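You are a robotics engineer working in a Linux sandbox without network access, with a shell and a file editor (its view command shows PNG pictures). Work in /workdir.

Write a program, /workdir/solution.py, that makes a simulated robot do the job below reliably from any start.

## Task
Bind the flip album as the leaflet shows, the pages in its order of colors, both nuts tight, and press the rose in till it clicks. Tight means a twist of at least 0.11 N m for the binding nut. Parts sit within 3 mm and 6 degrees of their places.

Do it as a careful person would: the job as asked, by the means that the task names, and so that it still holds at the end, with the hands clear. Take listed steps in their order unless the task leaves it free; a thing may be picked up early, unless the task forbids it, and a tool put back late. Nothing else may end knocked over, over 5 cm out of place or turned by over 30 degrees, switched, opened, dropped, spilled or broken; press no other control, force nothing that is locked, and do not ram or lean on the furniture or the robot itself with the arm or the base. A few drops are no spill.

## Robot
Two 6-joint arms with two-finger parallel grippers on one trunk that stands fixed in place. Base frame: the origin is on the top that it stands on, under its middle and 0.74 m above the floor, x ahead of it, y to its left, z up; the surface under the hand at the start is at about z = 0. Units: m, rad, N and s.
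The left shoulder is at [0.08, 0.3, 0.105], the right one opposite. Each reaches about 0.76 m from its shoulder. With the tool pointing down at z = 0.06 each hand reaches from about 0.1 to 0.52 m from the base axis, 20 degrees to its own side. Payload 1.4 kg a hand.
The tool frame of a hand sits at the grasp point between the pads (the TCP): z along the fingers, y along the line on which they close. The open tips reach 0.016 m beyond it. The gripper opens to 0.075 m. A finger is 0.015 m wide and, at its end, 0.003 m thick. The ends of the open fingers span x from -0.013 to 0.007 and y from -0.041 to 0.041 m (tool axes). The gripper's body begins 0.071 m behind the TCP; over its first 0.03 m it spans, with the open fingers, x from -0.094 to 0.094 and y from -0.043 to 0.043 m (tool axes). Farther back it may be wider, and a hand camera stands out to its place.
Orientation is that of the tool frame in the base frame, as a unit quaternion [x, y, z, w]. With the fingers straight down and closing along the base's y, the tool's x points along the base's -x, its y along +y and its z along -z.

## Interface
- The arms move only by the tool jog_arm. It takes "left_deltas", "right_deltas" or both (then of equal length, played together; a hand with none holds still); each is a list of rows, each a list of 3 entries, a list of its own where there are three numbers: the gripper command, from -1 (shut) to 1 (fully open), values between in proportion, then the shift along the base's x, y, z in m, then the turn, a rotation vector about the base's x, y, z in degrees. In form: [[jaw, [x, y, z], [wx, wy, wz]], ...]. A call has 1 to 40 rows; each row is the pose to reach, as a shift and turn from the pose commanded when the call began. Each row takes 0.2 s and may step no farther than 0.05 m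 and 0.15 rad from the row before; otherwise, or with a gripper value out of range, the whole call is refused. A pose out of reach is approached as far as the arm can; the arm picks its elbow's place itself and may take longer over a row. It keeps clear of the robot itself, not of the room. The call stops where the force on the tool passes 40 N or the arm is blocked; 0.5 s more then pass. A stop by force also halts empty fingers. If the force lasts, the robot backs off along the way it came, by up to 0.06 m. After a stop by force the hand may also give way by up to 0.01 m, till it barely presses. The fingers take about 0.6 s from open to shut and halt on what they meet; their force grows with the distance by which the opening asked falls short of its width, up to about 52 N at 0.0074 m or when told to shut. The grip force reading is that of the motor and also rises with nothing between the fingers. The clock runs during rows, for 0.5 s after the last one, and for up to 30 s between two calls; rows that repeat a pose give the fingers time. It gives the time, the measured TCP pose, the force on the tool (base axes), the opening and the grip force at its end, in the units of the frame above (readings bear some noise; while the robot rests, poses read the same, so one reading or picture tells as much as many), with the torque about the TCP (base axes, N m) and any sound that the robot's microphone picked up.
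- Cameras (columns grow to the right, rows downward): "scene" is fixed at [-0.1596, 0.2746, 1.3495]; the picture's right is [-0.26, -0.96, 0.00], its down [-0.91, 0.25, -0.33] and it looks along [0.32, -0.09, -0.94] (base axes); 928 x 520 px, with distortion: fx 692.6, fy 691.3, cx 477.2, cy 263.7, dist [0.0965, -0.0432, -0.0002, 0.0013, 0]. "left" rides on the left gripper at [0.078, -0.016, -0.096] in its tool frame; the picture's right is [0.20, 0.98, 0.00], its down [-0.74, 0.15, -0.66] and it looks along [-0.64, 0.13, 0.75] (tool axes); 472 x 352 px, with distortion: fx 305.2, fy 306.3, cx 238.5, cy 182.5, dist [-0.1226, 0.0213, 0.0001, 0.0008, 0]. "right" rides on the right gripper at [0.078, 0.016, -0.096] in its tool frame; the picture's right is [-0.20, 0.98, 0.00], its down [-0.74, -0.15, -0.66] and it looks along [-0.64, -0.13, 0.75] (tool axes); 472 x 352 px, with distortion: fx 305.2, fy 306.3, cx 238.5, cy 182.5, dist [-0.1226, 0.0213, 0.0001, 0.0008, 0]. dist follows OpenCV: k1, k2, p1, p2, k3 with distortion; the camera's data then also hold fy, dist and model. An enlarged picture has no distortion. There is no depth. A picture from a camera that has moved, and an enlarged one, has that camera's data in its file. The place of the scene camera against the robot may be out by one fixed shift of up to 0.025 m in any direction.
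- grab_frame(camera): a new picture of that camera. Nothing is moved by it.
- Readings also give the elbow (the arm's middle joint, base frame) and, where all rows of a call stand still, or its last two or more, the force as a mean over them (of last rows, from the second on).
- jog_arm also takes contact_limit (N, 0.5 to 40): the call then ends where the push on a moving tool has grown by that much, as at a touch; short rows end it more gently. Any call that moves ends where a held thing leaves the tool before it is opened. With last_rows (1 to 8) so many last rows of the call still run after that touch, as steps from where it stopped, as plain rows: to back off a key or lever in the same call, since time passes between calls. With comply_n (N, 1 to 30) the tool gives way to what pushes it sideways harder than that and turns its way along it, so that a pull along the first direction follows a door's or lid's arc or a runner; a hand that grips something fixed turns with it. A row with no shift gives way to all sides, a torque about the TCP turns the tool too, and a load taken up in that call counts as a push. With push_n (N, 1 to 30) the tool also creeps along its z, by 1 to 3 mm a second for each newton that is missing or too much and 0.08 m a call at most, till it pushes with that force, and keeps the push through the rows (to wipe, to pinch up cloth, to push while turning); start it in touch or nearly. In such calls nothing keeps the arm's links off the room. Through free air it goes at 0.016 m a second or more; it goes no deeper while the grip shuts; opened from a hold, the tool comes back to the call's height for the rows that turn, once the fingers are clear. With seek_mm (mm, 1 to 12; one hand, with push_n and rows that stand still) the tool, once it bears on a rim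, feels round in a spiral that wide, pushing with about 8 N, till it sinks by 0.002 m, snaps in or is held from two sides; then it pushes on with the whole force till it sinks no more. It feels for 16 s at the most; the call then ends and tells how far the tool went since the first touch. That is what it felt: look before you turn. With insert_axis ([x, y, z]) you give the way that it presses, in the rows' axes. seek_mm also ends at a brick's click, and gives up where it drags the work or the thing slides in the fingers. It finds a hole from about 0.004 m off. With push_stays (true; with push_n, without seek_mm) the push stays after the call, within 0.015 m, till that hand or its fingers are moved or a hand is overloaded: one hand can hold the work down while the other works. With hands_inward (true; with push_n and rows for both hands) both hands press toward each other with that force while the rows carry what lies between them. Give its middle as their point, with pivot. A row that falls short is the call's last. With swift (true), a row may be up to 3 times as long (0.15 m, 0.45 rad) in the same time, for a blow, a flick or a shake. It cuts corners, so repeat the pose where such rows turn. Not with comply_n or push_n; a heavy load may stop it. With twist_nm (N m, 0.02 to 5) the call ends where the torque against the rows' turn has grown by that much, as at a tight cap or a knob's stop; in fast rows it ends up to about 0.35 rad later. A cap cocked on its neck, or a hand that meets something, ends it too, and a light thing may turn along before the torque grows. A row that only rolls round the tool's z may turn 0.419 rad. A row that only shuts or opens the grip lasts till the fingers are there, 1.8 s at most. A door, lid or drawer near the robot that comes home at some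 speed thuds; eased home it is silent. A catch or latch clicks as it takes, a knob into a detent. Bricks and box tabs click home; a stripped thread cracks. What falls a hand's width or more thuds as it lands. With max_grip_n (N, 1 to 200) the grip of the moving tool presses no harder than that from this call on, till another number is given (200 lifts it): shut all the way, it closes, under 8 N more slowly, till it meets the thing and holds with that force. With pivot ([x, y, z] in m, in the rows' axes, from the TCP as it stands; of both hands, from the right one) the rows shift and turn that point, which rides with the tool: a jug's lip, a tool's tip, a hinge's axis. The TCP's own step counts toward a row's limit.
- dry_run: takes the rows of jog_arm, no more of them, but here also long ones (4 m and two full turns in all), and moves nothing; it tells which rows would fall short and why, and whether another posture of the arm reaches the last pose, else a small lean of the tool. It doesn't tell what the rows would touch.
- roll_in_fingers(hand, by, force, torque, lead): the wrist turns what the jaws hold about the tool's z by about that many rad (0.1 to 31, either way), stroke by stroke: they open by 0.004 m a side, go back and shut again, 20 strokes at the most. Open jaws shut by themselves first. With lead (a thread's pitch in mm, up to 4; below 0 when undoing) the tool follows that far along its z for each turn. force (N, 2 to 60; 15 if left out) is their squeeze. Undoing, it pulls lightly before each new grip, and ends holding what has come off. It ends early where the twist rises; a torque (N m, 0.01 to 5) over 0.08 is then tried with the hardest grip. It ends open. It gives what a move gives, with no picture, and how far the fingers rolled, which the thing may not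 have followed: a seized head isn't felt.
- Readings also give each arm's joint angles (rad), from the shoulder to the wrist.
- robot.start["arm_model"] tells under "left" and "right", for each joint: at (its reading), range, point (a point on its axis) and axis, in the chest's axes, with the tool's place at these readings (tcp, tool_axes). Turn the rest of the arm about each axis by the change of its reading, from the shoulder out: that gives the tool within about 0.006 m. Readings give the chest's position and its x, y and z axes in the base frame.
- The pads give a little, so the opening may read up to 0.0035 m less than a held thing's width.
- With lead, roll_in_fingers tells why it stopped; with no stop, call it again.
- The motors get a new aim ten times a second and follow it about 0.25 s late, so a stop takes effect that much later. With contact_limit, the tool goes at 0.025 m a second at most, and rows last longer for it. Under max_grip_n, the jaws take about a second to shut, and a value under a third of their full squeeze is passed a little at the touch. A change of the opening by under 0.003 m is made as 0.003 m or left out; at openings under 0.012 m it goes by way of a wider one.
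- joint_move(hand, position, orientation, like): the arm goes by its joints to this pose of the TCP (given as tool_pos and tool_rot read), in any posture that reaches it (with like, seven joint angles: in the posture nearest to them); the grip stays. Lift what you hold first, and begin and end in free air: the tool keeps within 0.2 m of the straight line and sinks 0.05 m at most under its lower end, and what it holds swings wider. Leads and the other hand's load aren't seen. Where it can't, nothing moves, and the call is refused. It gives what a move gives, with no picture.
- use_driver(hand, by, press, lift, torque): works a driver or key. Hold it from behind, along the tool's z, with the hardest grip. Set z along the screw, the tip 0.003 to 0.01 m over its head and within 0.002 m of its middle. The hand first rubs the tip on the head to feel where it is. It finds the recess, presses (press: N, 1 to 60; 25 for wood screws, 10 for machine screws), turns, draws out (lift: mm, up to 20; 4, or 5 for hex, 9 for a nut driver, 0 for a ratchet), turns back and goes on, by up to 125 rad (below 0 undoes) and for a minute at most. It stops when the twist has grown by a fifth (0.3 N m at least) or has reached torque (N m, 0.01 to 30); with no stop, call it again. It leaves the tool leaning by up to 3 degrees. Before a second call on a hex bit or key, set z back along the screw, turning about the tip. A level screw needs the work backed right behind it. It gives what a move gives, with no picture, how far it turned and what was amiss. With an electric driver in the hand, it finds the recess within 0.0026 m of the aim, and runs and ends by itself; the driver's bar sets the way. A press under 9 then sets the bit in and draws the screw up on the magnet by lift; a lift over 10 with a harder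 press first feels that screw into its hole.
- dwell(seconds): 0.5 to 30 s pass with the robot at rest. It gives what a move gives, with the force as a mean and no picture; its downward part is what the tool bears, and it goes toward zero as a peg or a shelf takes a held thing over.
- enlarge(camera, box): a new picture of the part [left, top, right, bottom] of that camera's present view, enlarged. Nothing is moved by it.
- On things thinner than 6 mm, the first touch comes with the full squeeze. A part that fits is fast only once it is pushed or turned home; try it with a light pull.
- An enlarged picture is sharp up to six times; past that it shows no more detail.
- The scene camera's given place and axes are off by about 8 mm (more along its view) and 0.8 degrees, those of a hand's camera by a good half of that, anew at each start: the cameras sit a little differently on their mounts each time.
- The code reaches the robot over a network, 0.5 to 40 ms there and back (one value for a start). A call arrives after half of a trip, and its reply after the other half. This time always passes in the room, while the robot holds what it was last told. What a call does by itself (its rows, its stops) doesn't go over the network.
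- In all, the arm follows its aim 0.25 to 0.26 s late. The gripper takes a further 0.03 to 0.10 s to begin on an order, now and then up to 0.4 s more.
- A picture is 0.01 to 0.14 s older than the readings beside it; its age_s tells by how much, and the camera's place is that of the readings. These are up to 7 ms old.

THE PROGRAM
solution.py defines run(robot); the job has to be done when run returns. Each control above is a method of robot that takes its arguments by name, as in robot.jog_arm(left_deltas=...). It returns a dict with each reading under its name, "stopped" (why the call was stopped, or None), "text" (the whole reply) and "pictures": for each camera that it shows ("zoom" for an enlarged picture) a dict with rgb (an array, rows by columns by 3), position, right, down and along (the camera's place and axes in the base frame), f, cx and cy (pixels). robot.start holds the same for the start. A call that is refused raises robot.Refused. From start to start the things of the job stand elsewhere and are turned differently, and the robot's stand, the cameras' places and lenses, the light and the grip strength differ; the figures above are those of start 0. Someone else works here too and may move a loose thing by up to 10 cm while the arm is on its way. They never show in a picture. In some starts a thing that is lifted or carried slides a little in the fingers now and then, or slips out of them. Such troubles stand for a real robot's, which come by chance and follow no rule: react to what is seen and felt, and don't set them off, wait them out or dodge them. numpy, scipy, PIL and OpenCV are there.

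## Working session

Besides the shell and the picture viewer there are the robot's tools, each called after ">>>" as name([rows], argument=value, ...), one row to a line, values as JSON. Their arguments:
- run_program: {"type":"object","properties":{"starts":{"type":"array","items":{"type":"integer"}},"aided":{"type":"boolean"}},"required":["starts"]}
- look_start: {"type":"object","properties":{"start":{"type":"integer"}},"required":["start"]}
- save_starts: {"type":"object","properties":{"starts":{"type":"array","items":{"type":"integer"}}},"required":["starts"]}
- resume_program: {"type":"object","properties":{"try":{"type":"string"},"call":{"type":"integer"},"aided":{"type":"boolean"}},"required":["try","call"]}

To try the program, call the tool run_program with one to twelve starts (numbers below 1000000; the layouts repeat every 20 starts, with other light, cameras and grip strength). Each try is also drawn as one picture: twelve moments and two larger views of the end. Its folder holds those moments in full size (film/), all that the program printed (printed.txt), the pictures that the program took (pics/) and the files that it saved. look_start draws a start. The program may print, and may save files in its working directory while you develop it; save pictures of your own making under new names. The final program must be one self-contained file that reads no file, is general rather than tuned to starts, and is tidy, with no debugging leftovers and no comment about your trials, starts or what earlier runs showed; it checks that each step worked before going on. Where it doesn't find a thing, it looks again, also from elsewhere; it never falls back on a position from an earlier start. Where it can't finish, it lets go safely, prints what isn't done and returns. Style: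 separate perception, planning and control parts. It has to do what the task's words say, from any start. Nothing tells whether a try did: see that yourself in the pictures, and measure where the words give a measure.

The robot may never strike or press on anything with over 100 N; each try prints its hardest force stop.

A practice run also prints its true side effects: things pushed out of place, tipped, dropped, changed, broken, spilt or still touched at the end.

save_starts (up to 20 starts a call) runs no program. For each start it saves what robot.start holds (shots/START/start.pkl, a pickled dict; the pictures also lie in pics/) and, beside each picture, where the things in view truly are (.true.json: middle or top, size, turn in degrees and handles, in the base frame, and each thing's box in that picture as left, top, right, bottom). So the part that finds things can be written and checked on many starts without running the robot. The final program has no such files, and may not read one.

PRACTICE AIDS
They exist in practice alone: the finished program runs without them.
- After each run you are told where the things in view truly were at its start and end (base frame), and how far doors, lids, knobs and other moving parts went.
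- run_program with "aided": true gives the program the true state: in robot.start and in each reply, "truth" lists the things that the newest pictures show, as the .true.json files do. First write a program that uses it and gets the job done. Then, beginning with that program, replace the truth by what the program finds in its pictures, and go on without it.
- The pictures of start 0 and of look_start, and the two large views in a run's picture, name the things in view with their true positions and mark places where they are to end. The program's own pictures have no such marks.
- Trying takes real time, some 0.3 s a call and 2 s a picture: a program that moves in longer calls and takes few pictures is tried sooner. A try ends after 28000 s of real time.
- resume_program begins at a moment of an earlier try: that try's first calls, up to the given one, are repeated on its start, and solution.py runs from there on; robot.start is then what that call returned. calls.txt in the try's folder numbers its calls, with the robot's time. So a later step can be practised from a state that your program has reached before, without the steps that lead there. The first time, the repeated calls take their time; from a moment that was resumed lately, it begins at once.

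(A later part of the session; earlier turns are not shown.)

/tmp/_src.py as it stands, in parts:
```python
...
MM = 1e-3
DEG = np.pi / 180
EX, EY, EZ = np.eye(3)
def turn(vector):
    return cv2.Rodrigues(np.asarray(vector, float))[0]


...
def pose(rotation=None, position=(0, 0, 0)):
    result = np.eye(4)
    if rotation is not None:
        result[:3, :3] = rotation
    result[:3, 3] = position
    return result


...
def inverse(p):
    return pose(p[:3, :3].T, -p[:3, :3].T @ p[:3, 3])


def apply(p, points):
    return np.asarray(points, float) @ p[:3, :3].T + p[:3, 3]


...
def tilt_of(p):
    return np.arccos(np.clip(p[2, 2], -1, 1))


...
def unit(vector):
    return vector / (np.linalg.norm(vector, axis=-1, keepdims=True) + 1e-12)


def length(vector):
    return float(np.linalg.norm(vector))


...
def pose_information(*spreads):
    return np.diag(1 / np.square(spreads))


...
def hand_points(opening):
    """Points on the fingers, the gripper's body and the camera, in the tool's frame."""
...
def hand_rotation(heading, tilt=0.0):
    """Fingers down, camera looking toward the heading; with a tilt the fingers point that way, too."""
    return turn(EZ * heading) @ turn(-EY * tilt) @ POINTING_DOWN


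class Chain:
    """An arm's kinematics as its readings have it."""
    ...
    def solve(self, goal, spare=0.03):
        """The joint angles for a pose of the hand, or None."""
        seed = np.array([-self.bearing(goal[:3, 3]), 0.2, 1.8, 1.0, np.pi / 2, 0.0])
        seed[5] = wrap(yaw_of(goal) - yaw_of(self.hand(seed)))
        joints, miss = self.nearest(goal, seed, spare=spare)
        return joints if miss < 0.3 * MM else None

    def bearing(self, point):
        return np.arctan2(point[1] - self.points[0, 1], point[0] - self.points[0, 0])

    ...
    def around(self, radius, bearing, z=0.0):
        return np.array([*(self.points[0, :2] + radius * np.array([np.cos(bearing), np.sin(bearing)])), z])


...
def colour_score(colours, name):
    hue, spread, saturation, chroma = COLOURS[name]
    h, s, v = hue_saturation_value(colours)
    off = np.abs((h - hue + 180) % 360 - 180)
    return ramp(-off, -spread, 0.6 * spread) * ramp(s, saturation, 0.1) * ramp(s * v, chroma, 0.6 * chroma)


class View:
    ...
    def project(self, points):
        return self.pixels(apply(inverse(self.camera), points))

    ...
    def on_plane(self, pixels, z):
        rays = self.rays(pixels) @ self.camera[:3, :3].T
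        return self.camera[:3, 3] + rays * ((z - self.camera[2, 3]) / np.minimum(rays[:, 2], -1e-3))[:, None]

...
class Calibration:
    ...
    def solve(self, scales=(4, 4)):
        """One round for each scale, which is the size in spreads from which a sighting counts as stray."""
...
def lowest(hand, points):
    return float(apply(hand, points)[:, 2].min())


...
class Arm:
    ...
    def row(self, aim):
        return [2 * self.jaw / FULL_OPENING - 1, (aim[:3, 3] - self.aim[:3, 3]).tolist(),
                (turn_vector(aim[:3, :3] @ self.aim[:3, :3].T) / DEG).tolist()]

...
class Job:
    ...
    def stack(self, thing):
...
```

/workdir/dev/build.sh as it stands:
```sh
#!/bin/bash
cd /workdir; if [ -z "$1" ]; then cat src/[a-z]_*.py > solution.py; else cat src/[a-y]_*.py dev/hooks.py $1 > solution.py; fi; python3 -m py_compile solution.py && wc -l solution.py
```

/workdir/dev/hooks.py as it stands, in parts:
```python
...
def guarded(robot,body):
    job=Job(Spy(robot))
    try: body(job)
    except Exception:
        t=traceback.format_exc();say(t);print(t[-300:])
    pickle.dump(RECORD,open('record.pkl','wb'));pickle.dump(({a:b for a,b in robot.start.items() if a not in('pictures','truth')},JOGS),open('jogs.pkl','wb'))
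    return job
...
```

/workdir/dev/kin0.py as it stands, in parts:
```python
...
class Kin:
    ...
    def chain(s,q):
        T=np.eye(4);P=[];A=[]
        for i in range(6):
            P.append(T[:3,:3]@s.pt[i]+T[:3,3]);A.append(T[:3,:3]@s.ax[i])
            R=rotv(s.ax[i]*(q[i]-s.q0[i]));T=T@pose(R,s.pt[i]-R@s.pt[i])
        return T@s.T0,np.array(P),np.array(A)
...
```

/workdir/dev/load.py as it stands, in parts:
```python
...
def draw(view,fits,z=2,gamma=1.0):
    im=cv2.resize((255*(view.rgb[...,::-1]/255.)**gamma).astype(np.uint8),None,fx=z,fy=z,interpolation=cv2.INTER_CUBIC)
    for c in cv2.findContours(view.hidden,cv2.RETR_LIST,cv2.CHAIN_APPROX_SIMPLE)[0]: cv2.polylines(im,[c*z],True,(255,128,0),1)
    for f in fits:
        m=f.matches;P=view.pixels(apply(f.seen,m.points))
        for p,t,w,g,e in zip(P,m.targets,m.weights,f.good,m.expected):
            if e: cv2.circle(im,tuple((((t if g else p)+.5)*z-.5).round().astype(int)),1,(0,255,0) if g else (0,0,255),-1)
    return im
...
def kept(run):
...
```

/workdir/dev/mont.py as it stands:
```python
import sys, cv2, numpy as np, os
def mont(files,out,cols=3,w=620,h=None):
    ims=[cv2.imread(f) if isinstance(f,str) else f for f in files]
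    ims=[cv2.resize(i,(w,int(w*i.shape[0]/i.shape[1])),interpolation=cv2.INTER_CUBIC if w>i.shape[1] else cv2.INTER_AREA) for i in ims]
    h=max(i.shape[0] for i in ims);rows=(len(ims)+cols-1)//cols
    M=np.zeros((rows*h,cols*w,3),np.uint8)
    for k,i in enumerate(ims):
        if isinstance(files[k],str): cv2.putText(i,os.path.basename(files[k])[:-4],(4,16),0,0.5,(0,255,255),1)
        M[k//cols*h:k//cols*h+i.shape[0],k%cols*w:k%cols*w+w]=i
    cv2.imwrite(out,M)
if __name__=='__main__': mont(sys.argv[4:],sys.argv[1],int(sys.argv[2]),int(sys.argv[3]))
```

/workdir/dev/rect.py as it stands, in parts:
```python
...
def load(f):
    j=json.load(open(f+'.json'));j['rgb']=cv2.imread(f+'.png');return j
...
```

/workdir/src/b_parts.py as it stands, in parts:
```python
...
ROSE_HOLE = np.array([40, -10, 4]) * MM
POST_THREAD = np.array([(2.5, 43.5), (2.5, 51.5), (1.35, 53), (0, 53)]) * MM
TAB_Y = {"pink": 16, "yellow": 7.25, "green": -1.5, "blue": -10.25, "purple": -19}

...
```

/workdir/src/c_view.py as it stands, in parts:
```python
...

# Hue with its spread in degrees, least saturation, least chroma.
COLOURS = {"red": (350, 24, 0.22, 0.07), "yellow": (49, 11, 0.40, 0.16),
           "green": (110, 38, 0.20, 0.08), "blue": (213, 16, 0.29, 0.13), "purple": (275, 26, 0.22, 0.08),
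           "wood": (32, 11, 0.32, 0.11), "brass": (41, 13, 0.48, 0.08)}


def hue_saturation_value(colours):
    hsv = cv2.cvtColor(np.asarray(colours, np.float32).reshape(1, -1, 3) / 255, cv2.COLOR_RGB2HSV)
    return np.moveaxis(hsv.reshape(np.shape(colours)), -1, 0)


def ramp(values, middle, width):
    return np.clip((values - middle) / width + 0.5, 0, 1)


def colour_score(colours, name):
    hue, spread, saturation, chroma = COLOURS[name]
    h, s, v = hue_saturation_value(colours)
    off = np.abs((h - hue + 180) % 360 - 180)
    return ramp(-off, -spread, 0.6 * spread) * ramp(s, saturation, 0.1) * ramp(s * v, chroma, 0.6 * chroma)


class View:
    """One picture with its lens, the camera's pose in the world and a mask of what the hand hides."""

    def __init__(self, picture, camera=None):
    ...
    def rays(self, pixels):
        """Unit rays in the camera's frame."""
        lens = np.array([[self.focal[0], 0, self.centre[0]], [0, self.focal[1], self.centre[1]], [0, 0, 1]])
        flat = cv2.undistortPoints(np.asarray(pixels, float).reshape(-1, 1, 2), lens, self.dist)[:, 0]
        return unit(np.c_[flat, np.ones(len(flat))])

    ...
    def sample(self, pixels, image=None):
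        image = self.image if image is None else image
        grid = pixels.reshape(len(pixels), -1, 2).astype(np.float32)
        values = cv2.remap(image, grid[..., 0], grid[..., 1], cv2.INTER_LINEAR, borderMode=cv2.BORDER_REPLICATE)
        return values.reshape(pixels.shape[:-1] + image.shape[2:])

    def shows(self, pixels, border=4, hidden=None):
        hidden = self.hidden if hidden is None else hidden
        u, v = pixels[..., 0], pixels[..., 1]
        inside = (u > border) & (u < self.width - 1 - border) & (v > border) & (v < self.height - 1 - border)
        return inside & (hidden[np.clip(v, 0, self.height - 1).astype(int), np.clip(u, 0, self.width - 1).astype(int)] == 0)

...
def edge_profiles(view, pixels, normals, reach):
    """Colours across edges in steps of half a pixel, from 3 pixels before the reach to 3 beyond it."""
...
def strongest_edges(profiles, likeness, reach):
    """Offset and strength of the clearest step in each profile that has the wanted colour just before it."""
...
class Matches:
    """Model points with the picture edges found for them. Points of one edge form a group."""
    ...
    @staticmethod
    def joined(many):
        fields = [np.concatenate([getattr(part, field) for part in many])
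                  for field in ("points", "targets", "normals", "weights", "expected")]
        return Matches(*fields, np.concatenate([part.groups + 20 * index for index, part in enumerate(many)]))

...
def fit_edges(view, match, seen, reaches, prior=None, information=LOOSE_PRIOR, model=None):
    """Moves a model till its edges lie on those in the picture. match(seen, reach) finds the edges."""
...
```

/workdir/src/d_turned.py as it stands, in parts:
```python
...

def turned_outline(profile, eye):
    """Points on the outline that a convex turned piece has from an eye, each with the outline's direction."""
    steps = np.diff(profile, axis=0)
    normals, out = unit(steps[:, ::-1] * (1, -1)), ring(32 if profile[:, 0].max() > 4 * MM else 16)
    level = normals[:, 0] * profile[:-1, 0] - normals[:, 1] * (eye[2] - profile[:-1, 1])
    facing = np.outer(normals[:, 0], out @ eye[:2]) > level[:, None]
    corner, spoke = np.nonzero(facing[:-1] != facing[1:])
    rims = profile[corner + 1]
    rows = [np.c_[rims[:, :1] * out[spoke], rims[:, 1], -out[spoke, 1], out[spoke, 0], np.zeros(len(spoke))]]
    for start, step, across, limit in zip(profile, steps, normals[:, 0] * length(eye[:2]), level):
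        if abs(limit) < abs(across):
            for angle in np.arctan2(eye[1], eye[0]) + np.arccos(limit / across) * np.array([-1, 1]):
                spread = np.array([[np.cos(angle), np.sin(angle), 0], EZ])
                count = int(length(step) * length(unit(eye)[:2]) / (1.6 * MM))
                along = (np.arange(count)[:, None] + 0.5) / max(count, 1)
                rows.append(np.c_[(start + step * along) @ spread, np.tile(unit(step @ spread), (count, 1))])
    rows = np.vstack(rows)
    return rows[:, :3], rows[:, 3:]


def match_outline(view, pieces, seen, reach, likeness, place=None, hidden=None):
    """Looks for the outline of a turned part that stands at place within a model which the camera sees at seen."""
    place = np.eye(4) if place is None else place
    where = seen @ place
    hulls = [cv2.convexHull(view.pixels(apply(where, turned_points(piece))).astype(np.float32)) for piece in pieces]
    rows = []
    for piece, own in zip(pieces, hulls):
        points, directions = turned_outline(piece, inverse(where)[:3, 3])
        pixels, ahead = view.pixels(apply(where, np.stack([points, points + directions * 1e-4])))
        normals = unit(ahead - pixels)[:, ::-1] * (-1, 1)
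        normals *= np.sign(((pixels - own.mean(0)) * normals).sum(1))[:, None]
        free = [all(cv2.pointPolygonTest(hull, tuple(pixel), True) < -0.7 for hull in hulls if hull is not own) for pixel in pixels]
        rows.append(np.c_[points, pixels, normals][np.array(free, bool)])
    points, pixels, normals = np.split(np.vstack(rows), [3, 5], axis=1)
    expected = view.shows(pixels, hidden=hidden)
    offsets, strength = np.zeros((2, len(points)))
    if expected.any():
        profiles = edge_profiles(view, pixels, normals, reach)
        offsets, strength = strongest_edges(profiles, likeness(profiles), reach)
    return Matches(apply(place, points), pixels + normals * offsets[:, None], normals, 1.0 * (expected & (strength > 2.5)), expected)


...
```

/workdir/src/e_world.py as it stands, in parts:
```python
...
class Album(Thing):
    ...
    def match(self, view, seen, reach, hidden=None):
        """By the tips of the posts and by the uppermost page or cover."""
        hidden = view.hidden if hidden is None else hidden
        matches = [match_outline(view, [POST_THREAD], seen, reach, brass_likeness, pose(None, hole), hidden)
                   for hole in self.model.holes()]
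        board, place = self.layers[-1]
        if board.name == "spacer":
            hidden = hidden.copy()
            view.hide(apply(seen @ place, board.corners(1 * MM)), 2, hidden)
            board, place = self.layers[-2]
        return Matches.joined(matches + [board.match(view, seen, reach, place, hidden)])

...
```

View /workdir/v/a.png

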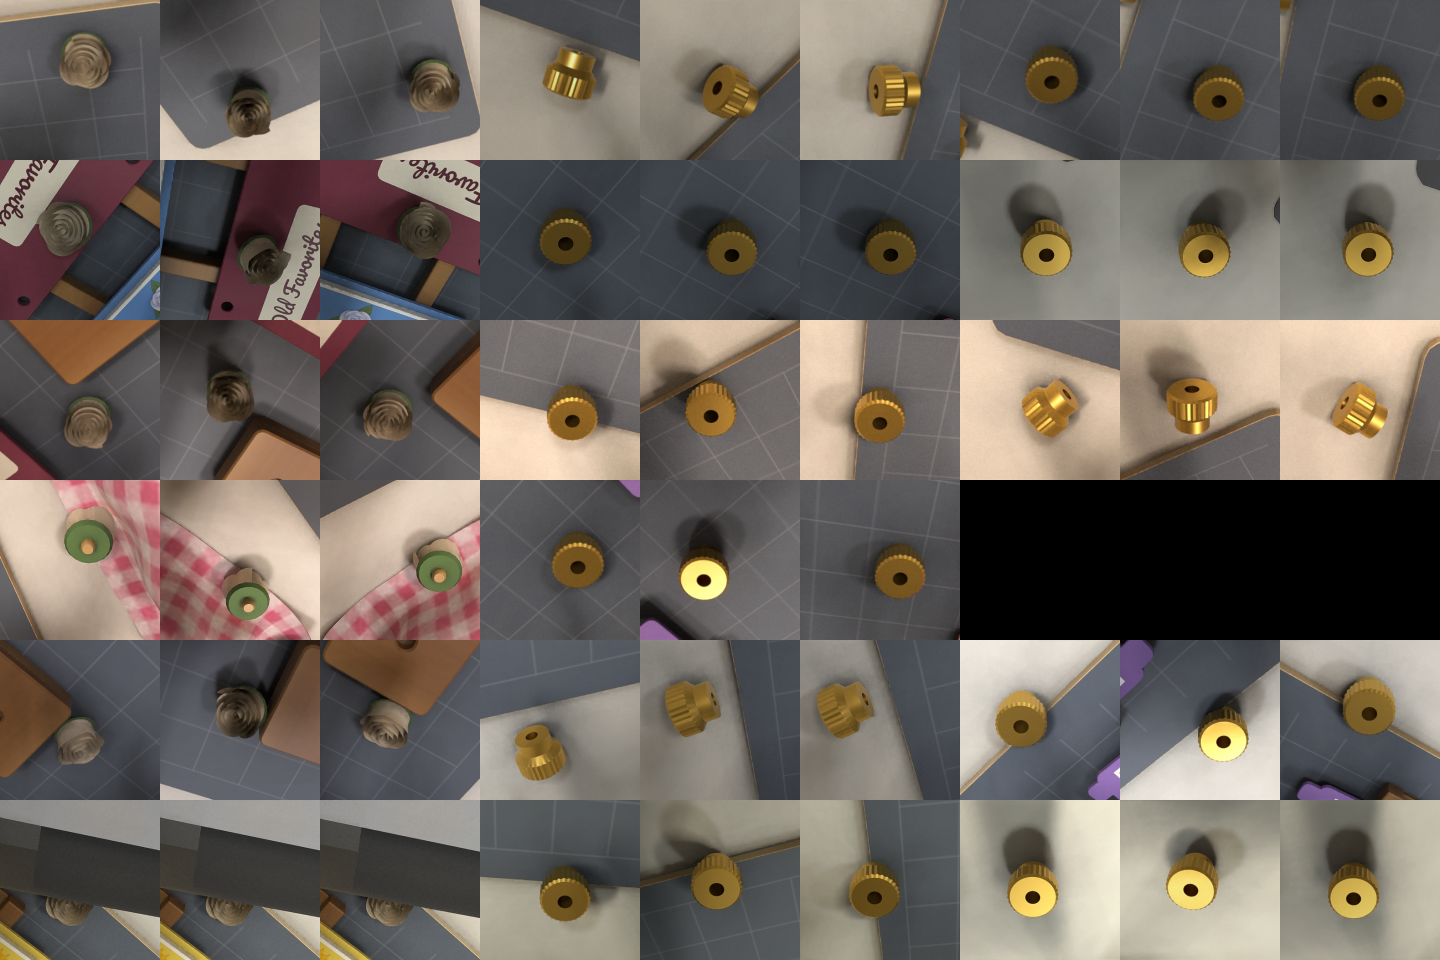

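```bash
cd /workdir && cat > dev/e8.py <<'E'
def body(job):
    rng=np.random.default_rng(1);out=[]
    for arm,n in ((job.left,900),(job.right,300)):
        k=0
        while k<n:
            if arm is job.left:
                P=np.array([.144,.35,.022]) if k<400 else arm.chain.around(rng.uniform(.08,.24),rng.uniform(-1.6,1.6),rng.uniform(.02,.16))
            else: P=np.array([rng.uniform(-.02,.18),rng.uniform(-.16,.05),rng.uniform(.02,.12)])
            head,tilt,lean=rng.uniform(-180,180),rng.uniform(-65,65),rng.uniform(-45,45)*(rng.random()<.5)
            hand=pose(hand_rotation(arm.chain.bearing(P)+head*DEG,tilt*DEG)@turn(EX*lean*DEG),P)
            j=arm.chain.plain.solve(hand)
            if j is None or lowest(hand,hand_points(.036))<0: continue
            k+=1
            r=arm.robot.dry_run(**{arm.side+'_deltas':[arm.row(hand)]})
            out.append((arm.side,P,head,tilt,lean,hand,j,r['text']))
    pickle.dump(out,open('probe.pkl','wb'))
def run(robot):
    guarded(robot,body)
E
dev/build.sh dev/e8.py
```

```text
1621 solution.py
```

>>> run_program(starts=[58], aided=true)

```text
start 58: the program ran to its end; ended at 47 s after 1200 calls; force stops 0; side effects: none; picture: runs/022_start58/film.png
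truly, at the start (base frame, m): back cover middle [0.193, 0.064, 0.033], turned -11.0 degrees; spacer strip middle [0.385, 0.206, 0.017], turned 0.0 degrees; album page middle [0.29, -0.069, 0.019], turned -90.0 degrees; spacer strip middle [0.385, 0.163, 0.017], turned 0.0 degrees; album page middle [0.204, 0.301, 0.019], turned -90.0 degrees; spacer strip middle [0.385, 0.12, 0.017], turned 0.0 degrees; album page middle [0.376, -0.069, 0.019], turned -90.0 degrees; spacer strip middle [0.385, 0.077, 0.017], turned 0.0 degrees; album page middle [0.376, 0.301, 0.019], turned -90.0 degrees; spacer strip middle [0.385, 0.034, 0.017], turned 0.0 degrees; album page middle [0.204, -0.069, 0.017], turned -90.0 degrees; front cover middle [0.29, 0.305, 0.017], turned -90.0 degrees; binding nut middle [0.088, -0.106, 0.009], turned -121.0 degrees; binding nut middle [0.402, -0.269, 0.015], turned -54.0 degrees; paper rose middle [0.144, 0.35, 0.016], turned 129.0 degrees; page rest middle [0.29, 0.305, 0.011], turned -90.0 degrees
truly, at the end (base frame, m): back cover middle [0.193, 0.064, 0.033], turned -11.0 degrees; spacer strip middle [0.385, 0.206, 0.017], turned 0.0 degrees; album page middle [0.29, -0.069, 0.019], turned -90.0 degrees; spacer strip middle [0.385, 0.163, 0.017], turned 0.0 degrees; album page middle [0.204, 0.301, 0.019], turned -90.0 degrees; spacer strip middle [0.385, 0.12, 0.017], turned 0.0 degrees; album page middle [0.376, -0.069, 0.019], turned -90.0 degrees; spacer strip middle [0.385, 0.077, 0.017], turned 0.0 degrees; album page middle [0.376, 0.301, 0.019], turned -90.0 degrees; spacer strip middle [0.385, 0.034, 0.017], turned 0.0 degrees; album page middle [0.204, -0.069, 0.017], turned -90.0 degrees; front cover middle [0.29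, 0.305, 0.017], turned -90.0 degrees; binding nut middle [0.088, -0.106, 0.009], turned -121.0 degrees; binding nut middle [0.402, -0.269, 0.015], turned -54.0 degrees; paper rose middle [0.144, 0.35, 0.016], turned 129.0 degrees; page rest middle [0.29, 0.305, 0.011], turned -90.0 degrees
```

```bash
cd /workdir && python3 - <<'E'
import pickle,re,collections,numpy as np
O=pickle.load(open('runs/022_start58/probe.pkl','rb'))
C=collections.Counter(re.sub(r'-?[\d.]+','#',o[-1])[:330] for o in O)
for k,v in C.most_common(12): print(v,repr(k))
E
```

```text
532 'every row is in reach'
274 "left hand would fall short: row # (row #: the arm would meet the robot's body; short by # m and # rad; no clear posture reaches the last pose from here)"
238 "left hand would fall short: row # (row #: the arm would meet the robot's body; short by # m and # rad; no clear posture reaches the last pose from here; it does with the tool turned by [#, #, #] rad about the base axes)"
57 "right hand would fall short: row # (row #: the arm would meet the robot's body; short by # m and # rad; no clear posture reaches the last pose from here; it does with the tool turned by [#, #, #] rad about the base axes)"
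45 "right hand would fall short: row # (row #: the arm would meet the robot's body; short by # m and # rad; no clear posture reaches the last pose from here)"
14 'right hand would fall short: row # (row #: joint # at its end (# is at the shoulder); short by # m and # rad; another posture of the arm reaches the last pose)'
11 "left hand would fall short: row # (row #: the arm would meet the robot's body; short by # m and # rad; another posture of the arm reaches the last pose)"
11 'left hand would fall short: row # (row #: joint # at its end (# is at the shoulder); short by # m and # rad; another posture of the arm reaches the last pose)'
11 'right hand would fall short: row # (row #: joint # at its end (# is at the shoulder); short by # m and # rad; no clear posture reaches the last pose from here; it does with the tool turned by [#, #, #] rad about the base axes)'
4 "right hand would fall short: row # (row #: the arm would meet the robot's body; short by # m and # rad; another posture of the arm reaches the last pose)"
2 'left hand would fall short: row # (row #: joint # at its end (# is at the shoulder); short by # m and # rad; no clear posture reaches the last pose from here; it does with the tool turned by [#, #, #] rad about the base axes)'
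1 'left hand would fall short: row # (row #: joint # at its end (# is at the shoulder); short by # m and # rad; no clear posture reaches the last pose from here)'
```

```bash
cd /workdir && cat > dev/t9.py <<'E'
from load import *
O=pickle.load(open('runs/022_start58/probe.pkl','rb'))
ok=np.array(['every' in o[-1] or 'another' in o[-1] for o in O])
print('rose ok:',[tuple(int(x) for x in o[2:5]) for o,k in zip(O[:400],ok) if k])
S=pickle.load(open('shots/18/start.pkl','rb'));c=Chain(S,'left')
from scipy.optimize import minimize
L=[(o,k) for o,k in zip(O[:900],ok)]
pts=np.array([apply(o[5],hand_points(.075)) for o,k in L]);y=np.array([k for o,k in L])
# wrist points too
for name,sel in (('all',slice(None)),):
  best=[]
  for top in (.02,.05,.08,.11,.14,.18):
    for off in (0,.01,.02,.04):
      d=[]
      for (o,k),P in zip(L,pts):
        cx=c.around(off,-o[6][0]);q=P-cx;d.append(np.sqrt(q[:,0]**2+q[:,1]**2+np.maximum(P[:,2]-top,0)**2).min())
      d=np.array(d);ths=np.arange(.02,.14,.002);acc=[np.mean((d>t)==y) for t in ths];best.append((max(acc),top,off,ths[np.argmax(acc)],d[y].min(),d[~y].max()))
  for b in sorted(best)[::-1][:4]: print(np.array(b)*[1,1e3,1e3,1e3,1e3,1e3])
import matplotlib;matplotlib.use('Agg');import matplotlib.pyplot as plt
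fig,ax=plt.subplots(1,3,figsize=(15,5))
for (o,k) in L[:400]: ax[0].plot(o[2],o[3],'go' if k else 'r.')
for (o,k) in L[400:]: ax[1].plot(o[6][1],o[6][2],'go' if k else 'r.',ms=4)
for o,k in zip(O[900:],ok[900:]): ax[2].plot(o[1][0],o[1][1],'go' if k else 'r.',ms=4)
plt.tight_layout();plt.savefig('v/a.png',dpi=70)
E
python3 dev/t9.py
```

```text
rose ok: [(-44, -10, 14), (22, -14, 0), (6, -48, 0), (-1, -38, 0), (28, -16, 0), (-89, -50, 0), (-19, -50, 0), (-37, -37, 0), (-46, -48, 0), (6, -41, 0), (-23, -41, 0), (-75, -44, 1), (-72, -30, 0), (-15, -44, -9), (-39, 0, 17), (-2, -35, -4), (31, -36, 0), (22, -30, 0), (11, -41, 0), (-16, -39, 0), (18, -45, 0), (-9, -37, -21), (-41, -41, 0), (-53, -42, 0), (-51, -46, 0), (-25, -30, 17), (37, -42, 0), (0, -37, 0), (-30, -47, 6), (-87, -44, 0), (-75, -41, 14), (31, -21, 0), (14, -26, 0), (34, -36, 3), (33, -32, -4), (-5, -35, 0), (-33, -51, 0), (-79, -32, 16), (-35, -41, 0), (-3, -30, -14), (-70, -41, 0), (-45, -43, 1), (27, -43, 0), (11, -34, 0)]
[  0.93 110.    20.    42.    11.66 155.22]
[  0.92 110.    10.    50.    15.46 164.87]
[  0.92 110.     0.    56.    20.19 174.56]
[  0.91 110.    40.    32.     9.94 136.07]Traceback (most recent call last):
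  File "/workdir/dev/t9.py", line 19, in <module>
    import matplotlib;matplotlib.use('Agg');import matplotlib.pyplot as plt
    ^^^^^^^^^^^^^^^^^
ModuleNotFoundError: No module named 'matplotlib'
```

```bash
cd /workdir && cat > dev/t10.py <<'E'
from load import *
def crop(v,P,size=.036,n=360):
    px=v.project(P);d=apply(inverse(v.camera),P)[2];h=int(size*v.focal[0]/d)
    return cv2.resize(cv2.getRectSubPix(v.rgb,(h,h),tuple(px)),(n,n),interpolation=cv2.INTER_CUBIC)[...,::-1]
def centre(v,col):
    m=(colour_score(v.image,col)>.5).astype(np.uint8);m=cv2.morphologyEx(m,cv2.MORPH_OPEN,np.ones((9,9),np.uint8));n,l,st,ce=cv2.connectedComponentsWithStats(m);k=1+st[1:,4].argmax();return v.on_plane(ce[k][None],.012)[0]
ims=[]
V=[v for v in kept('runs/021_start40') if 'target' in v.rec];ims+=[crop(v,centre(v,'brass')) for v in (V[3],V[5],V[1])]
V=[v for v in kept('runs/021_start54') if 'target' in v.rec];ims+=[crop(V[4],centre(V[4],'brass'))]
for run,px in (('020_start20',(322,148)),('020_start34',(196,178)),('020_start29',(333,190))):
    V=[v for v in kept('runs/'+run) if v.rec.get('target',{}).get('name')=='paper rose'];ims.append(crop(V[1],V[1].on_plane(np.array([px]),.015)[0]))
ims.append(crop(V[0],V[0].on_plane(np.array([(330,190)]),.015)[0]))
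mont([(255*(i/255.)**.75).astype(np.uint8) for i in ims],'v/a.png',4,360)
E
python3 dev/t10.py
```

```text
(no output)
```

View /workdir/v/a.png

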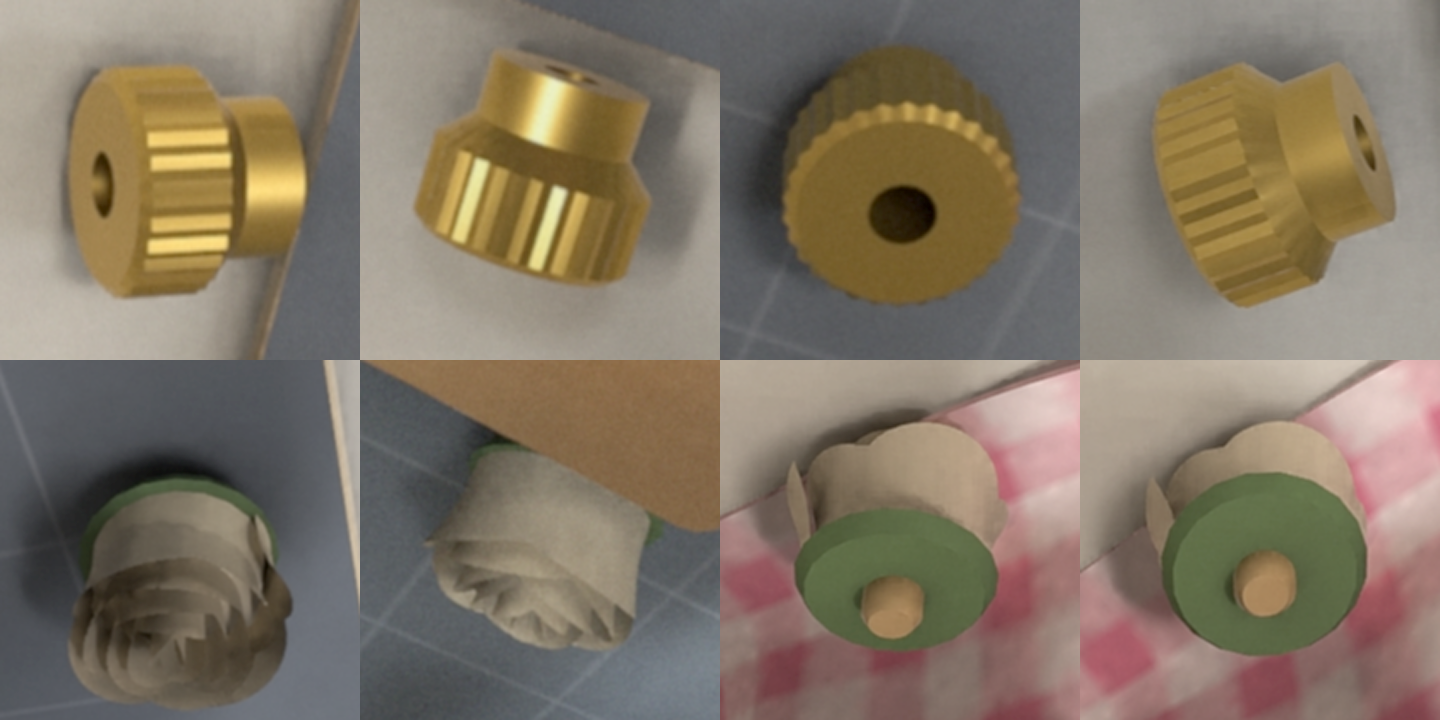

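```bash
cd /workdir && python3 - <<'E'
p='src/b_parts.py';s=open(p).read()
s=s.replace('''POST_THREAD = np.array([(2.5, 43.5), (2.5, 51.5), (1.35, 53), (0, 53)]) * MM
''','')
s=s.rstrip('\n')+'''


class Piece:
    """A convex turned solid: its profile as (radius, z) from below, its colour and how true its outline is."""

    def __init__(self, profile, colour, roughness=0.0):
        self.profile, self.colour, self.roughness = np.array(profile, float) * MM, colour, roughness * MM


class Turned:
    """A round part. Its frame lies on its axis, at the height where the fingers take it."""

    def __init__(self, name, pieces, width, tilts, main_colours):
        self.name, self.pieces, self.width, self.main_colours = name, pieces, width * MM, main_colours
        self.points = np.vstack([turned_points(piece.profile) for piece in pieces])
        self.bounds = np.array([self.points.min(0), self.points.max(0)])
        self.foot, self.top = self.bounds[:, 2]
        self.attitudes = [turn(EZ * heading * DEG) @ turn(EY * tilt * DEG)
                          for tilt in tilts for heading in (range(0, 360, 30) if tilt % 180 else [0])]

    def standing(self, rotation, floor):
        """The height of its frame when it rests on a floor."""
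        return floor - (self.points @ rotation[2]).min()

    def match(self, view, seen, reach, place=None, hidden=None):
        return match_outline(view, self.pieces, seen, reach, place, hidden)


def ring(count):
    angle = np.arange(count) * 2 * np.pi / count
    return np.c_[np.cos(angle), np.sin(angle)]


def turned_points(profile, count=16):
    return np.array([(*(radius * out), z) for radius, z in profile for out in (ring(count) if radius else [np.zeros(2)])])


POST_THREAD = Piece([(2.5, 43.5), (2.5, 51.5), (1.35, 53), (0, 53)], "brass")
NUT = Turned("nut", [Piece([(0, -13.1), (3, -13.05), (0, -13)], "hole"),
                     Piece([(0, -13), (7.8, -13), (7.8, -7), (0, -7)], "brass"),
                     Piece([(0, -7), (7.8, -7), (11, -4), (11, 4), (9.8, 5), (0, 5)], "brass", 0.3),
                     Piece([(0, 5), (3, 5.05), (0, 5.1)], "hole")], 22, (0, 90, 180), {"brass": 1, "hole": 2})
ROSE = Turned("rose", [Piece([(0, -11), (2.2, -11), (3, -10.2), (3, -7), (0, -7)], "wood"),
                       Piece([(0, -7), (8.5, -7), (10, -5.5), (10, -5), (0, -5)], "leaf"),
                       Piece([(0, -5), (8.8, -5), (10.5, 5), (6, 8), (0, 8)], "paper", 0.9)], 21, (0, 27, 90, 180),
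              {"leaf": 3, "paper": 1})
'''
open(p,'w').write(s)
p='src/c_view.py';s=open(p).read()
s=s.replace('''# Hue with its spread in degrees, least saturation, least chroma.
COLOURS = {"red": (350, 24, 0.22, 0.07), "yellow": (49, 11, 0.40, 0.16),
           "green": (110, 38, 0.20, 0.08), "blue": (213, 16, 0.29, 0.13), "purple": (275, 26, 0.22, 0.08),
           "wood": (32, 11, 0.32, 0.11), "brass": (41, 13, 0.48, 0.08)}
''','''# Hue with its spread in degrees, least and greatest saturation, least chroma.
COLOURS = {"red": (350, 24, 0.22, 2, 0.07), "yellow": (49, 11, 0.40, 2, 0.16), "green": (110, 38, 0.20, 2, 0.08),
           "blue": (213, 16, 0.29, 2, 0.13), "purple": (275, 26, 0.22, 2, 0.08), "wood": (32, 11, 0.32, 2, 0.11),
           "brass": (42, 15, 0.40, 2, 0.08), "leaf": (100, 42, 0.20, 2, 0.02), "paper": (34, 22, 0.12, 0.52, 0.012)}
''')
s=s.replace('''    hue, spread, saturation, chroma = COLOURS[name]
    h, s, v = hue_saturation_value(colours)
    off = np.abs((h - hue + 180) % 360 - 180)
    return ramp(-off, -spread, 0.6 * spread) * ramp(s, saturation, 0.1) * ramp(s * v, chroma, 0.6 * chroma)
''','''    h, s, v = hue_saturation_value(colours)
    if name == "hole":
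        return ramp(-v, -0.55 * np.median(v[colour_score(colours, "brass") >= min(0.5, colour_score(colours, "brass").max())]), 0.1)
    hue, spread, least, greatest, chroma = COLOURS[name]
    off = np.abs((h - hue + 180) % 360 - 180)
    return (ramp(-off, -spread, 0.6 * spread) * ramp(s, least, 0.1) * ramp(-s, -greatest, 0.1)
            * ramp(s * v, chroma, 0.6 * chroma))
''')
open(p,'w').write(s)
p='src/e_world.py';s=open(p).read()
s=s.replace("seen, reach, brass_likeness, pose(None, hole), hidden)","seen, reach, pose(None, hole), hidden)")
open(p,'w').write(s)
p='src/d_turned.py';s=open(p).read()
a=s.index('def turned_outline');b=s.index('def match_outline')
s=s[a:b]+'''def silhouettes(view, pieces, seen):
    """The pieces with their hulls in the picture, the farthest first."""
    eye = inverse(seen)[2, 3]
    order = sorted(pieces, key=lambda piece: -max(piece.profile[0, 1] - eye, eye - piece.profile[-1, 1]))
    return [(piece, cv2.convexHull(view.pixels(apply(seen, turned_points(piece.profile))).astype(np.float32))) for piece in order]


def giving_way(profiles, colour):
    """High where a colour gives way to something else just ahead."""
    score = colour_score(profiles, colour)
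    return (0.15 + 0.85 * score) * (1 - 0.7 * np.roll(score, -7, axis=1))


def match_outline(view, pieces, seen, reach, place=None, hidden=None):
    """Looks for the outline of a turned part that stands at place within a model which the camera sees at seen."""
    place = np.eye(4) if place is None else place
    where = seen @ place
    layers, matches = silhouettes(view, pieces, where), []
    scale = view.focal[0] / length(where[:3, 3])
    for index, (piece, own) in enumerate(layers):
        points, directions = turned_outline(piece.profile, inverse(where)[:3, 3])
        pixels, ahead = view.pixels(apply(where, np.stack([points, points + directions * 1e-4])))
        normals = unit(ahead - pixels)[:, ::-1] * (-1, 1)
        normals *= np.sign(((pixels - own.mean(0)) * normals).sum(1))[:, None]
        covers = [hull for rank, (other, hull) in enumerate(layers) if rank > index or (rank < index and other.colour == piece.colour)]
        free = [all(cv2.pointPolygonTest(hull, tuple(pixel), True) < -0.7 for hull in covers) for pixel in pixels]
        expected = view.shows(pixels, hidden=hidden) & np.array(free, bool)
        tolerance = max(1.0, scale * max(piece.roughness, 0.25 * MM))
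        offsets, strength = np.zeros((2, len(points)))
        if expected.any():
            span = np.ceil(min(reach * tolerance, max(reach, 4 * MM * scale)))
            profiles = edge_profiles(view, pixels, normals, span)
            offsets, strength = strongest_edges(profiles, giving_way(profiles, piece.colour), span)
        matches.append(Matches(apply(place, points), pixels + normals * offsets[:, None], normals / tolerance,
                               1.0 * (expected & (strength > 2.5)), expected, np.full(len(points), pieces.index(piece))))
    return Matches.joined(matches, 0)


class Window:
    """The surroundings of a point in a picture, at a fixed scale, scored by the colours of a turned part."""

    CELL = 0.6 * MM
    SIZE = 121

    def __init__(self, view, part, point):
        self.view, self.part = view, part
        self.middle = view.pixels(point)
        self.step = self.CELL * view.focal[0] / point[2]
        cells = (np.mgrid[:self.SIZE, :self.SIZE].T - self.SIZE // 2) * self.step + self.middle
        colours = view.sample(cells, cv2.GaussianBlur(view.image, (0, 0), max(0.4 * self.step, 0.3)))
        self.known = view.shows(cells).astype(np.float32)
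        self.scores = {colour: (colour_score(colours, colour) * self.known).astype(np.float32) for colour in part.main_colours}

    def regions(self, seen):
        """For each colour, the cells that the part fills with it and a band round them."""
        labels = np.zeros((self.SIZE, self.SIZE), np.uint8)
        colours = list(self.scores)
        for piece, hull in silhouettes(self.view, self.part.pieces, seen):
            corners = (((hull - self.middle) / self.step + self.SIZE // 2) * 8).round().astype(np.int32)
            cv2.fillConvexPoly(labels, corners, colours.index(piece.colour) + 1 if piece.colour in colours else 0, shift=3)
        for index, colour in enumerate(colours):
            inside = (labels == index + 1).astype(np.uint8)
            band = cv2.dilate(inside, cv2.getStructuringElement(cv2.MORPH_ELLIPSE, (11, 11))) - inside
            yield self.part.main_colours[colour], self.scores[colour], inside.astype(np.float32), band.astype(np.float32)

    def agreement(self, seen):
        """1 where the picture has just the part's colours at a pose, 0 or less where it has no trace of it."""
        gain = total = 1e-6
        for weight, score, inside, band in self.regions(seen):
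            gain += weight * (score * (2 * inside - band) - inside * self.known).sum()
            total += weight * inside.sum()
        return float(gain / total)

    def best_shift(self, seen):
        """The pose moved across the line of sight to where its colours agree best, and by how much they do."""
        gain, core = 0, (slice(30, -30),) * 2
        for weight, score, inside, band in self.regions(seen):
            gain = gain + weight * (cv2.matchTemplate(score, (2 * inside - band)[core], cv2.TM_CCORR) - inside.sum())
        cell = np.array(np.unravel_index(gain.argmax(), gain.shape))[::-1] - 30
        ray = self.view.rays(self.middle + cell * self.step)[0]
        return float(gain.max()), pose(seen[:3, :3], ray * length(seen[:3, 3]))


TURNED_PRIOR = pose_information(0.01, 0.01, 0.01, 15 * DEG, 15 * DEG, 1 * DEG)


def fit_turned(view, part, point):
    """The best fit of a part near a point of the world, in whatever way it lies, with how its colours agree."""
    to_camera = inverse(view.camera)
    window = Window(view, part, apply(to_camera, point))
    guesses = sorted((window.best_shift(to_camera @ pose(rotation, point)) for rotation in part.attitudes), key=lambda guess: -guess[0])
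    fits = [fit_edges(view, lambda at, reach: part.match(view, at, reach), seen, (6, 4, 3, 2), information=TURNED_PRIOR, model=part)
            for _, seen in guesses[:5]]
    for fit in fits:
        fit.agreement = window.agreement(fit.seen)
    return max(fits, key=lambda fit: fit.agreement + fit.share)


'''
open(p,'w').write(s)
p='src/c_view.py';s=open(p).read()
s=s.replace("    def joined(many):","    def joined(many, group_step=20):").replace("part.groups + 20 * index","part.groups + group_step * index")
open(p,'w').write(s)
E
cat > dev/t11.py <<'E'
from load import *
want=sys.argv[1];part=NUT if want=='nut' else ROSE;ims=[]
for run in sorted(glob.glob('runs/021_*')+(glob.glob('runs/020_*') if want=='rose' else [])):
    for v in kept(run):
        t=v.rec.get('target')
        if not t or want not in t['name'] or (want=='rose' and '58' in run): continue
        P=np.array(t['centre'])+EZ*(.003 if want=='nut' else 0);t0=time.time();f=fit_turned(v,part,P);W=f.world
        print(run[5:],'tilt %3d'%t['tilt'],'share %.2f n %3d agree %.2f'%(f.share,f.count,f.agreement),W[:3,3]*1e3,'tilt %.0f dir %.0f floor %.1f'%(tilt_of(W)/DEG,np.arctan2(W[1,2],W[0,2])/DEG,(W[2,3]-part.standing(W[:3,:3],0))*1e3),'%.2fs'%(time.time()-t0))
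        im=draw(v,[f],2,.7);c=v.pixels(f.seen[:3,3])*2;h=int(2*.04*v.focal[0]/f.seen[2,3]);ims.append(cv2.resize(cv2.getRectSubPix(im,(h,h),tuple(c)),(200,200),interpolation=cv2.INTER_AREA))
mont(ims,'v/a.png',7,200)
E
python3 dev/t11.py nut
```

```text
021_start40 tilt   0 share 0.96 n  53 agree 0.86 [ 365.04 -117.63   20.94] tilt 0 dir -104 floor 7.8 0.17s
021_start40 tilt   0 share 0.91 n  52 agree 0.87 [ 364.67 -117.92   20.87] tilt 1 dir -74 floor 7.8 0.12s
021_start40 tilt   0 share 0.89 n  48 agree 0.83 [ 365.83 -118.08   21.73] tilt 0 dir -161 floor 8.6 0.13s
021_start40 tilt  72 share 0.94 n  63 agree 0.81 [ 337.29 -180.37   14.75] tilt 72 dir -87 floor 3.0 0.13s
021_start40 tilt  72 share 0.97 n  64 agree 0.85 [ 336.18 -180.16   15.22] tilt 71 dir -87 floor 3.5 0.13s
021_start40 tilt  72 share 0.74 n  53 agree 0.71 [ 338.34 -179.16   14.41] tilt 72 dir -87 floor 2.7 0.13s
021_start44 tilt   0 share 0.97 n  41 agree 0.76 [ 103.79 -170.59   19.82] tilt 164 dir 124 floor 12.4 0.13s
021_start44 tilt   0 share 0.88 n  38 agree 0.78 [ 105.4  -169.38   17.23] tilt 164 dir 156 floor 9.7 0.13s
021_start44 tilt   0 share 0.77 n  42 agree 0.85 [ 103.18 -168.57   15.22] tilt 1 dir -36 floor 2.1 0.13s
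021_start44 tilt   0 share 0.81 n  35 agree 0.75 [ 281.58 -117.82   22.25] tilt 162 dir 28 floor 14.5 0.12s
021_start44 tilt   0 share 0.81 n  33 agree 0.79 [ 281.83 -117.53   21.43] tilt 162 dir 35 floor 13.7 0.12s
021_start44 tilt   0 share 0.70 n  36 agree 0.84 [ 283.52 -116.     19.72] tilt 0 dir -103 floor 6.6 0.13s
021_start46 tilt  90 share 1.00 n  69 agree 0.76 [ 227.15 -245.92   13.71] tilt 90 dir -118 floor 2.7 0.13s
021_start46 tilt  90 share 0.99 n  66 agree 0.84 [ 226.97 -247.87   14.49] tilt 89 dir -118 floor 3.4 0.12s
021_start46 tilt  90 share 0.85 n  63 agree 0.83 [ 227.95 -245.69   14.01] tilt 90 dir -118 floor 3.0 0.12s
021_start46 tilt   0 share 0.83 n  48 agree 0.86 [ 357.04 -210.27   21.24] tilt 1 dir -82 floor 8.1 0.12s
021_start46 tilt   0 share 0.81 n  45 agree 0.84 [ 357.16 -211.81   20.7 ] tilt 0 dir 28 floor 7.6 0.12s
021_start46 tilt   0 share 0.80 n  46 agree 0.86 [ 358.27 -211.11   21.46] tilt 0 dir 115 floor 8.4 0.15s
021_start49 tilt   0 share 0.85 n  46 agree 0.85 [285.2  -60.21  20.02] tilt 0 dir -19 floor 6.9 0.12s
021_start49 tilt   0 share 0.79 n  45 agree 0.28 [286.34 -61.12  19.75] tilt 0 dir -104 floor 6.6 0.12s
021_start49 tilt   0 share 0.80 n  45 agree 0.86 [286.54 -61.43  20.58] tilt 0 dir -8 floor 7.5 0.12s
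021_start54 tilt   0 share 0.88 n  38 agree 0.76 [ 169.92 -185.94   17.18] tilt 164 dir 35 floor 9.7 0.13s
021_start54 tilt   0 share 0.81 n  33 agree 0.18 [ 174.39 -187.69   17.36] tilt 159 dir 147 floor 9.3 0.13s
021_start54 tilt   0 share 0.81 n  45 agree 0.79 [ 172.72 -184.58   15.18] tilt 1 dir 16 floor 2.1 0.13s
021_start54 tilt  90 share 0.92 n  65 agree 0.78 [ 502.18 -355.27   13.07] tilt 90 dir -79 floor 2.1 0.28s
021_start54 tilt  90 share 0.95 n  67 agree 0.77 [ 502.66 -353.28   13.73] tilt 90 dir -79 floor 2.7 0.24s
021_start54 tilt  90 share 0.83 n  59 agree 0.73 [ 502.74 -354.23   13.06] tilt 90 dir -80 floor 2.0 0.13s
021_start58 tilt   0 share 0.82 n  47 agree 0.89 [  91.09 -103.94   14.25] tilt 0 dir 37 floor 1.1 0.11s
021_start58 tilt   0 share 0.80 n  45 agree 0.88 [  92.26 -104.66   15.19] tilt 1 dir 42 floor 2.1 0.16s
021_start58 tilt   0 share 0.78 n  44 agree 0.86 [  91.52 -104.67   14.35] tilt 0 dir 27 floor 1.3 0.17s
021_start58 tilt   0 share 0.77 n  43 agree 0.86 [ 403.02 -272.28   20.01] tilt 0 dir -111 floor 6.9 0.12s
021_start58 tilt   0 share 0.77 n  43 agree 0.85 [ 403.34 -272.45   20.5 ] tilt 1 dir 13 floor 7.4 0.12s
021_start58 tilt   0 share 0.81 n  46 agree 0.80 [ 403.62 -271.71   21.25] tilt 1 dir 137 floor 8.2 0.12s
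```

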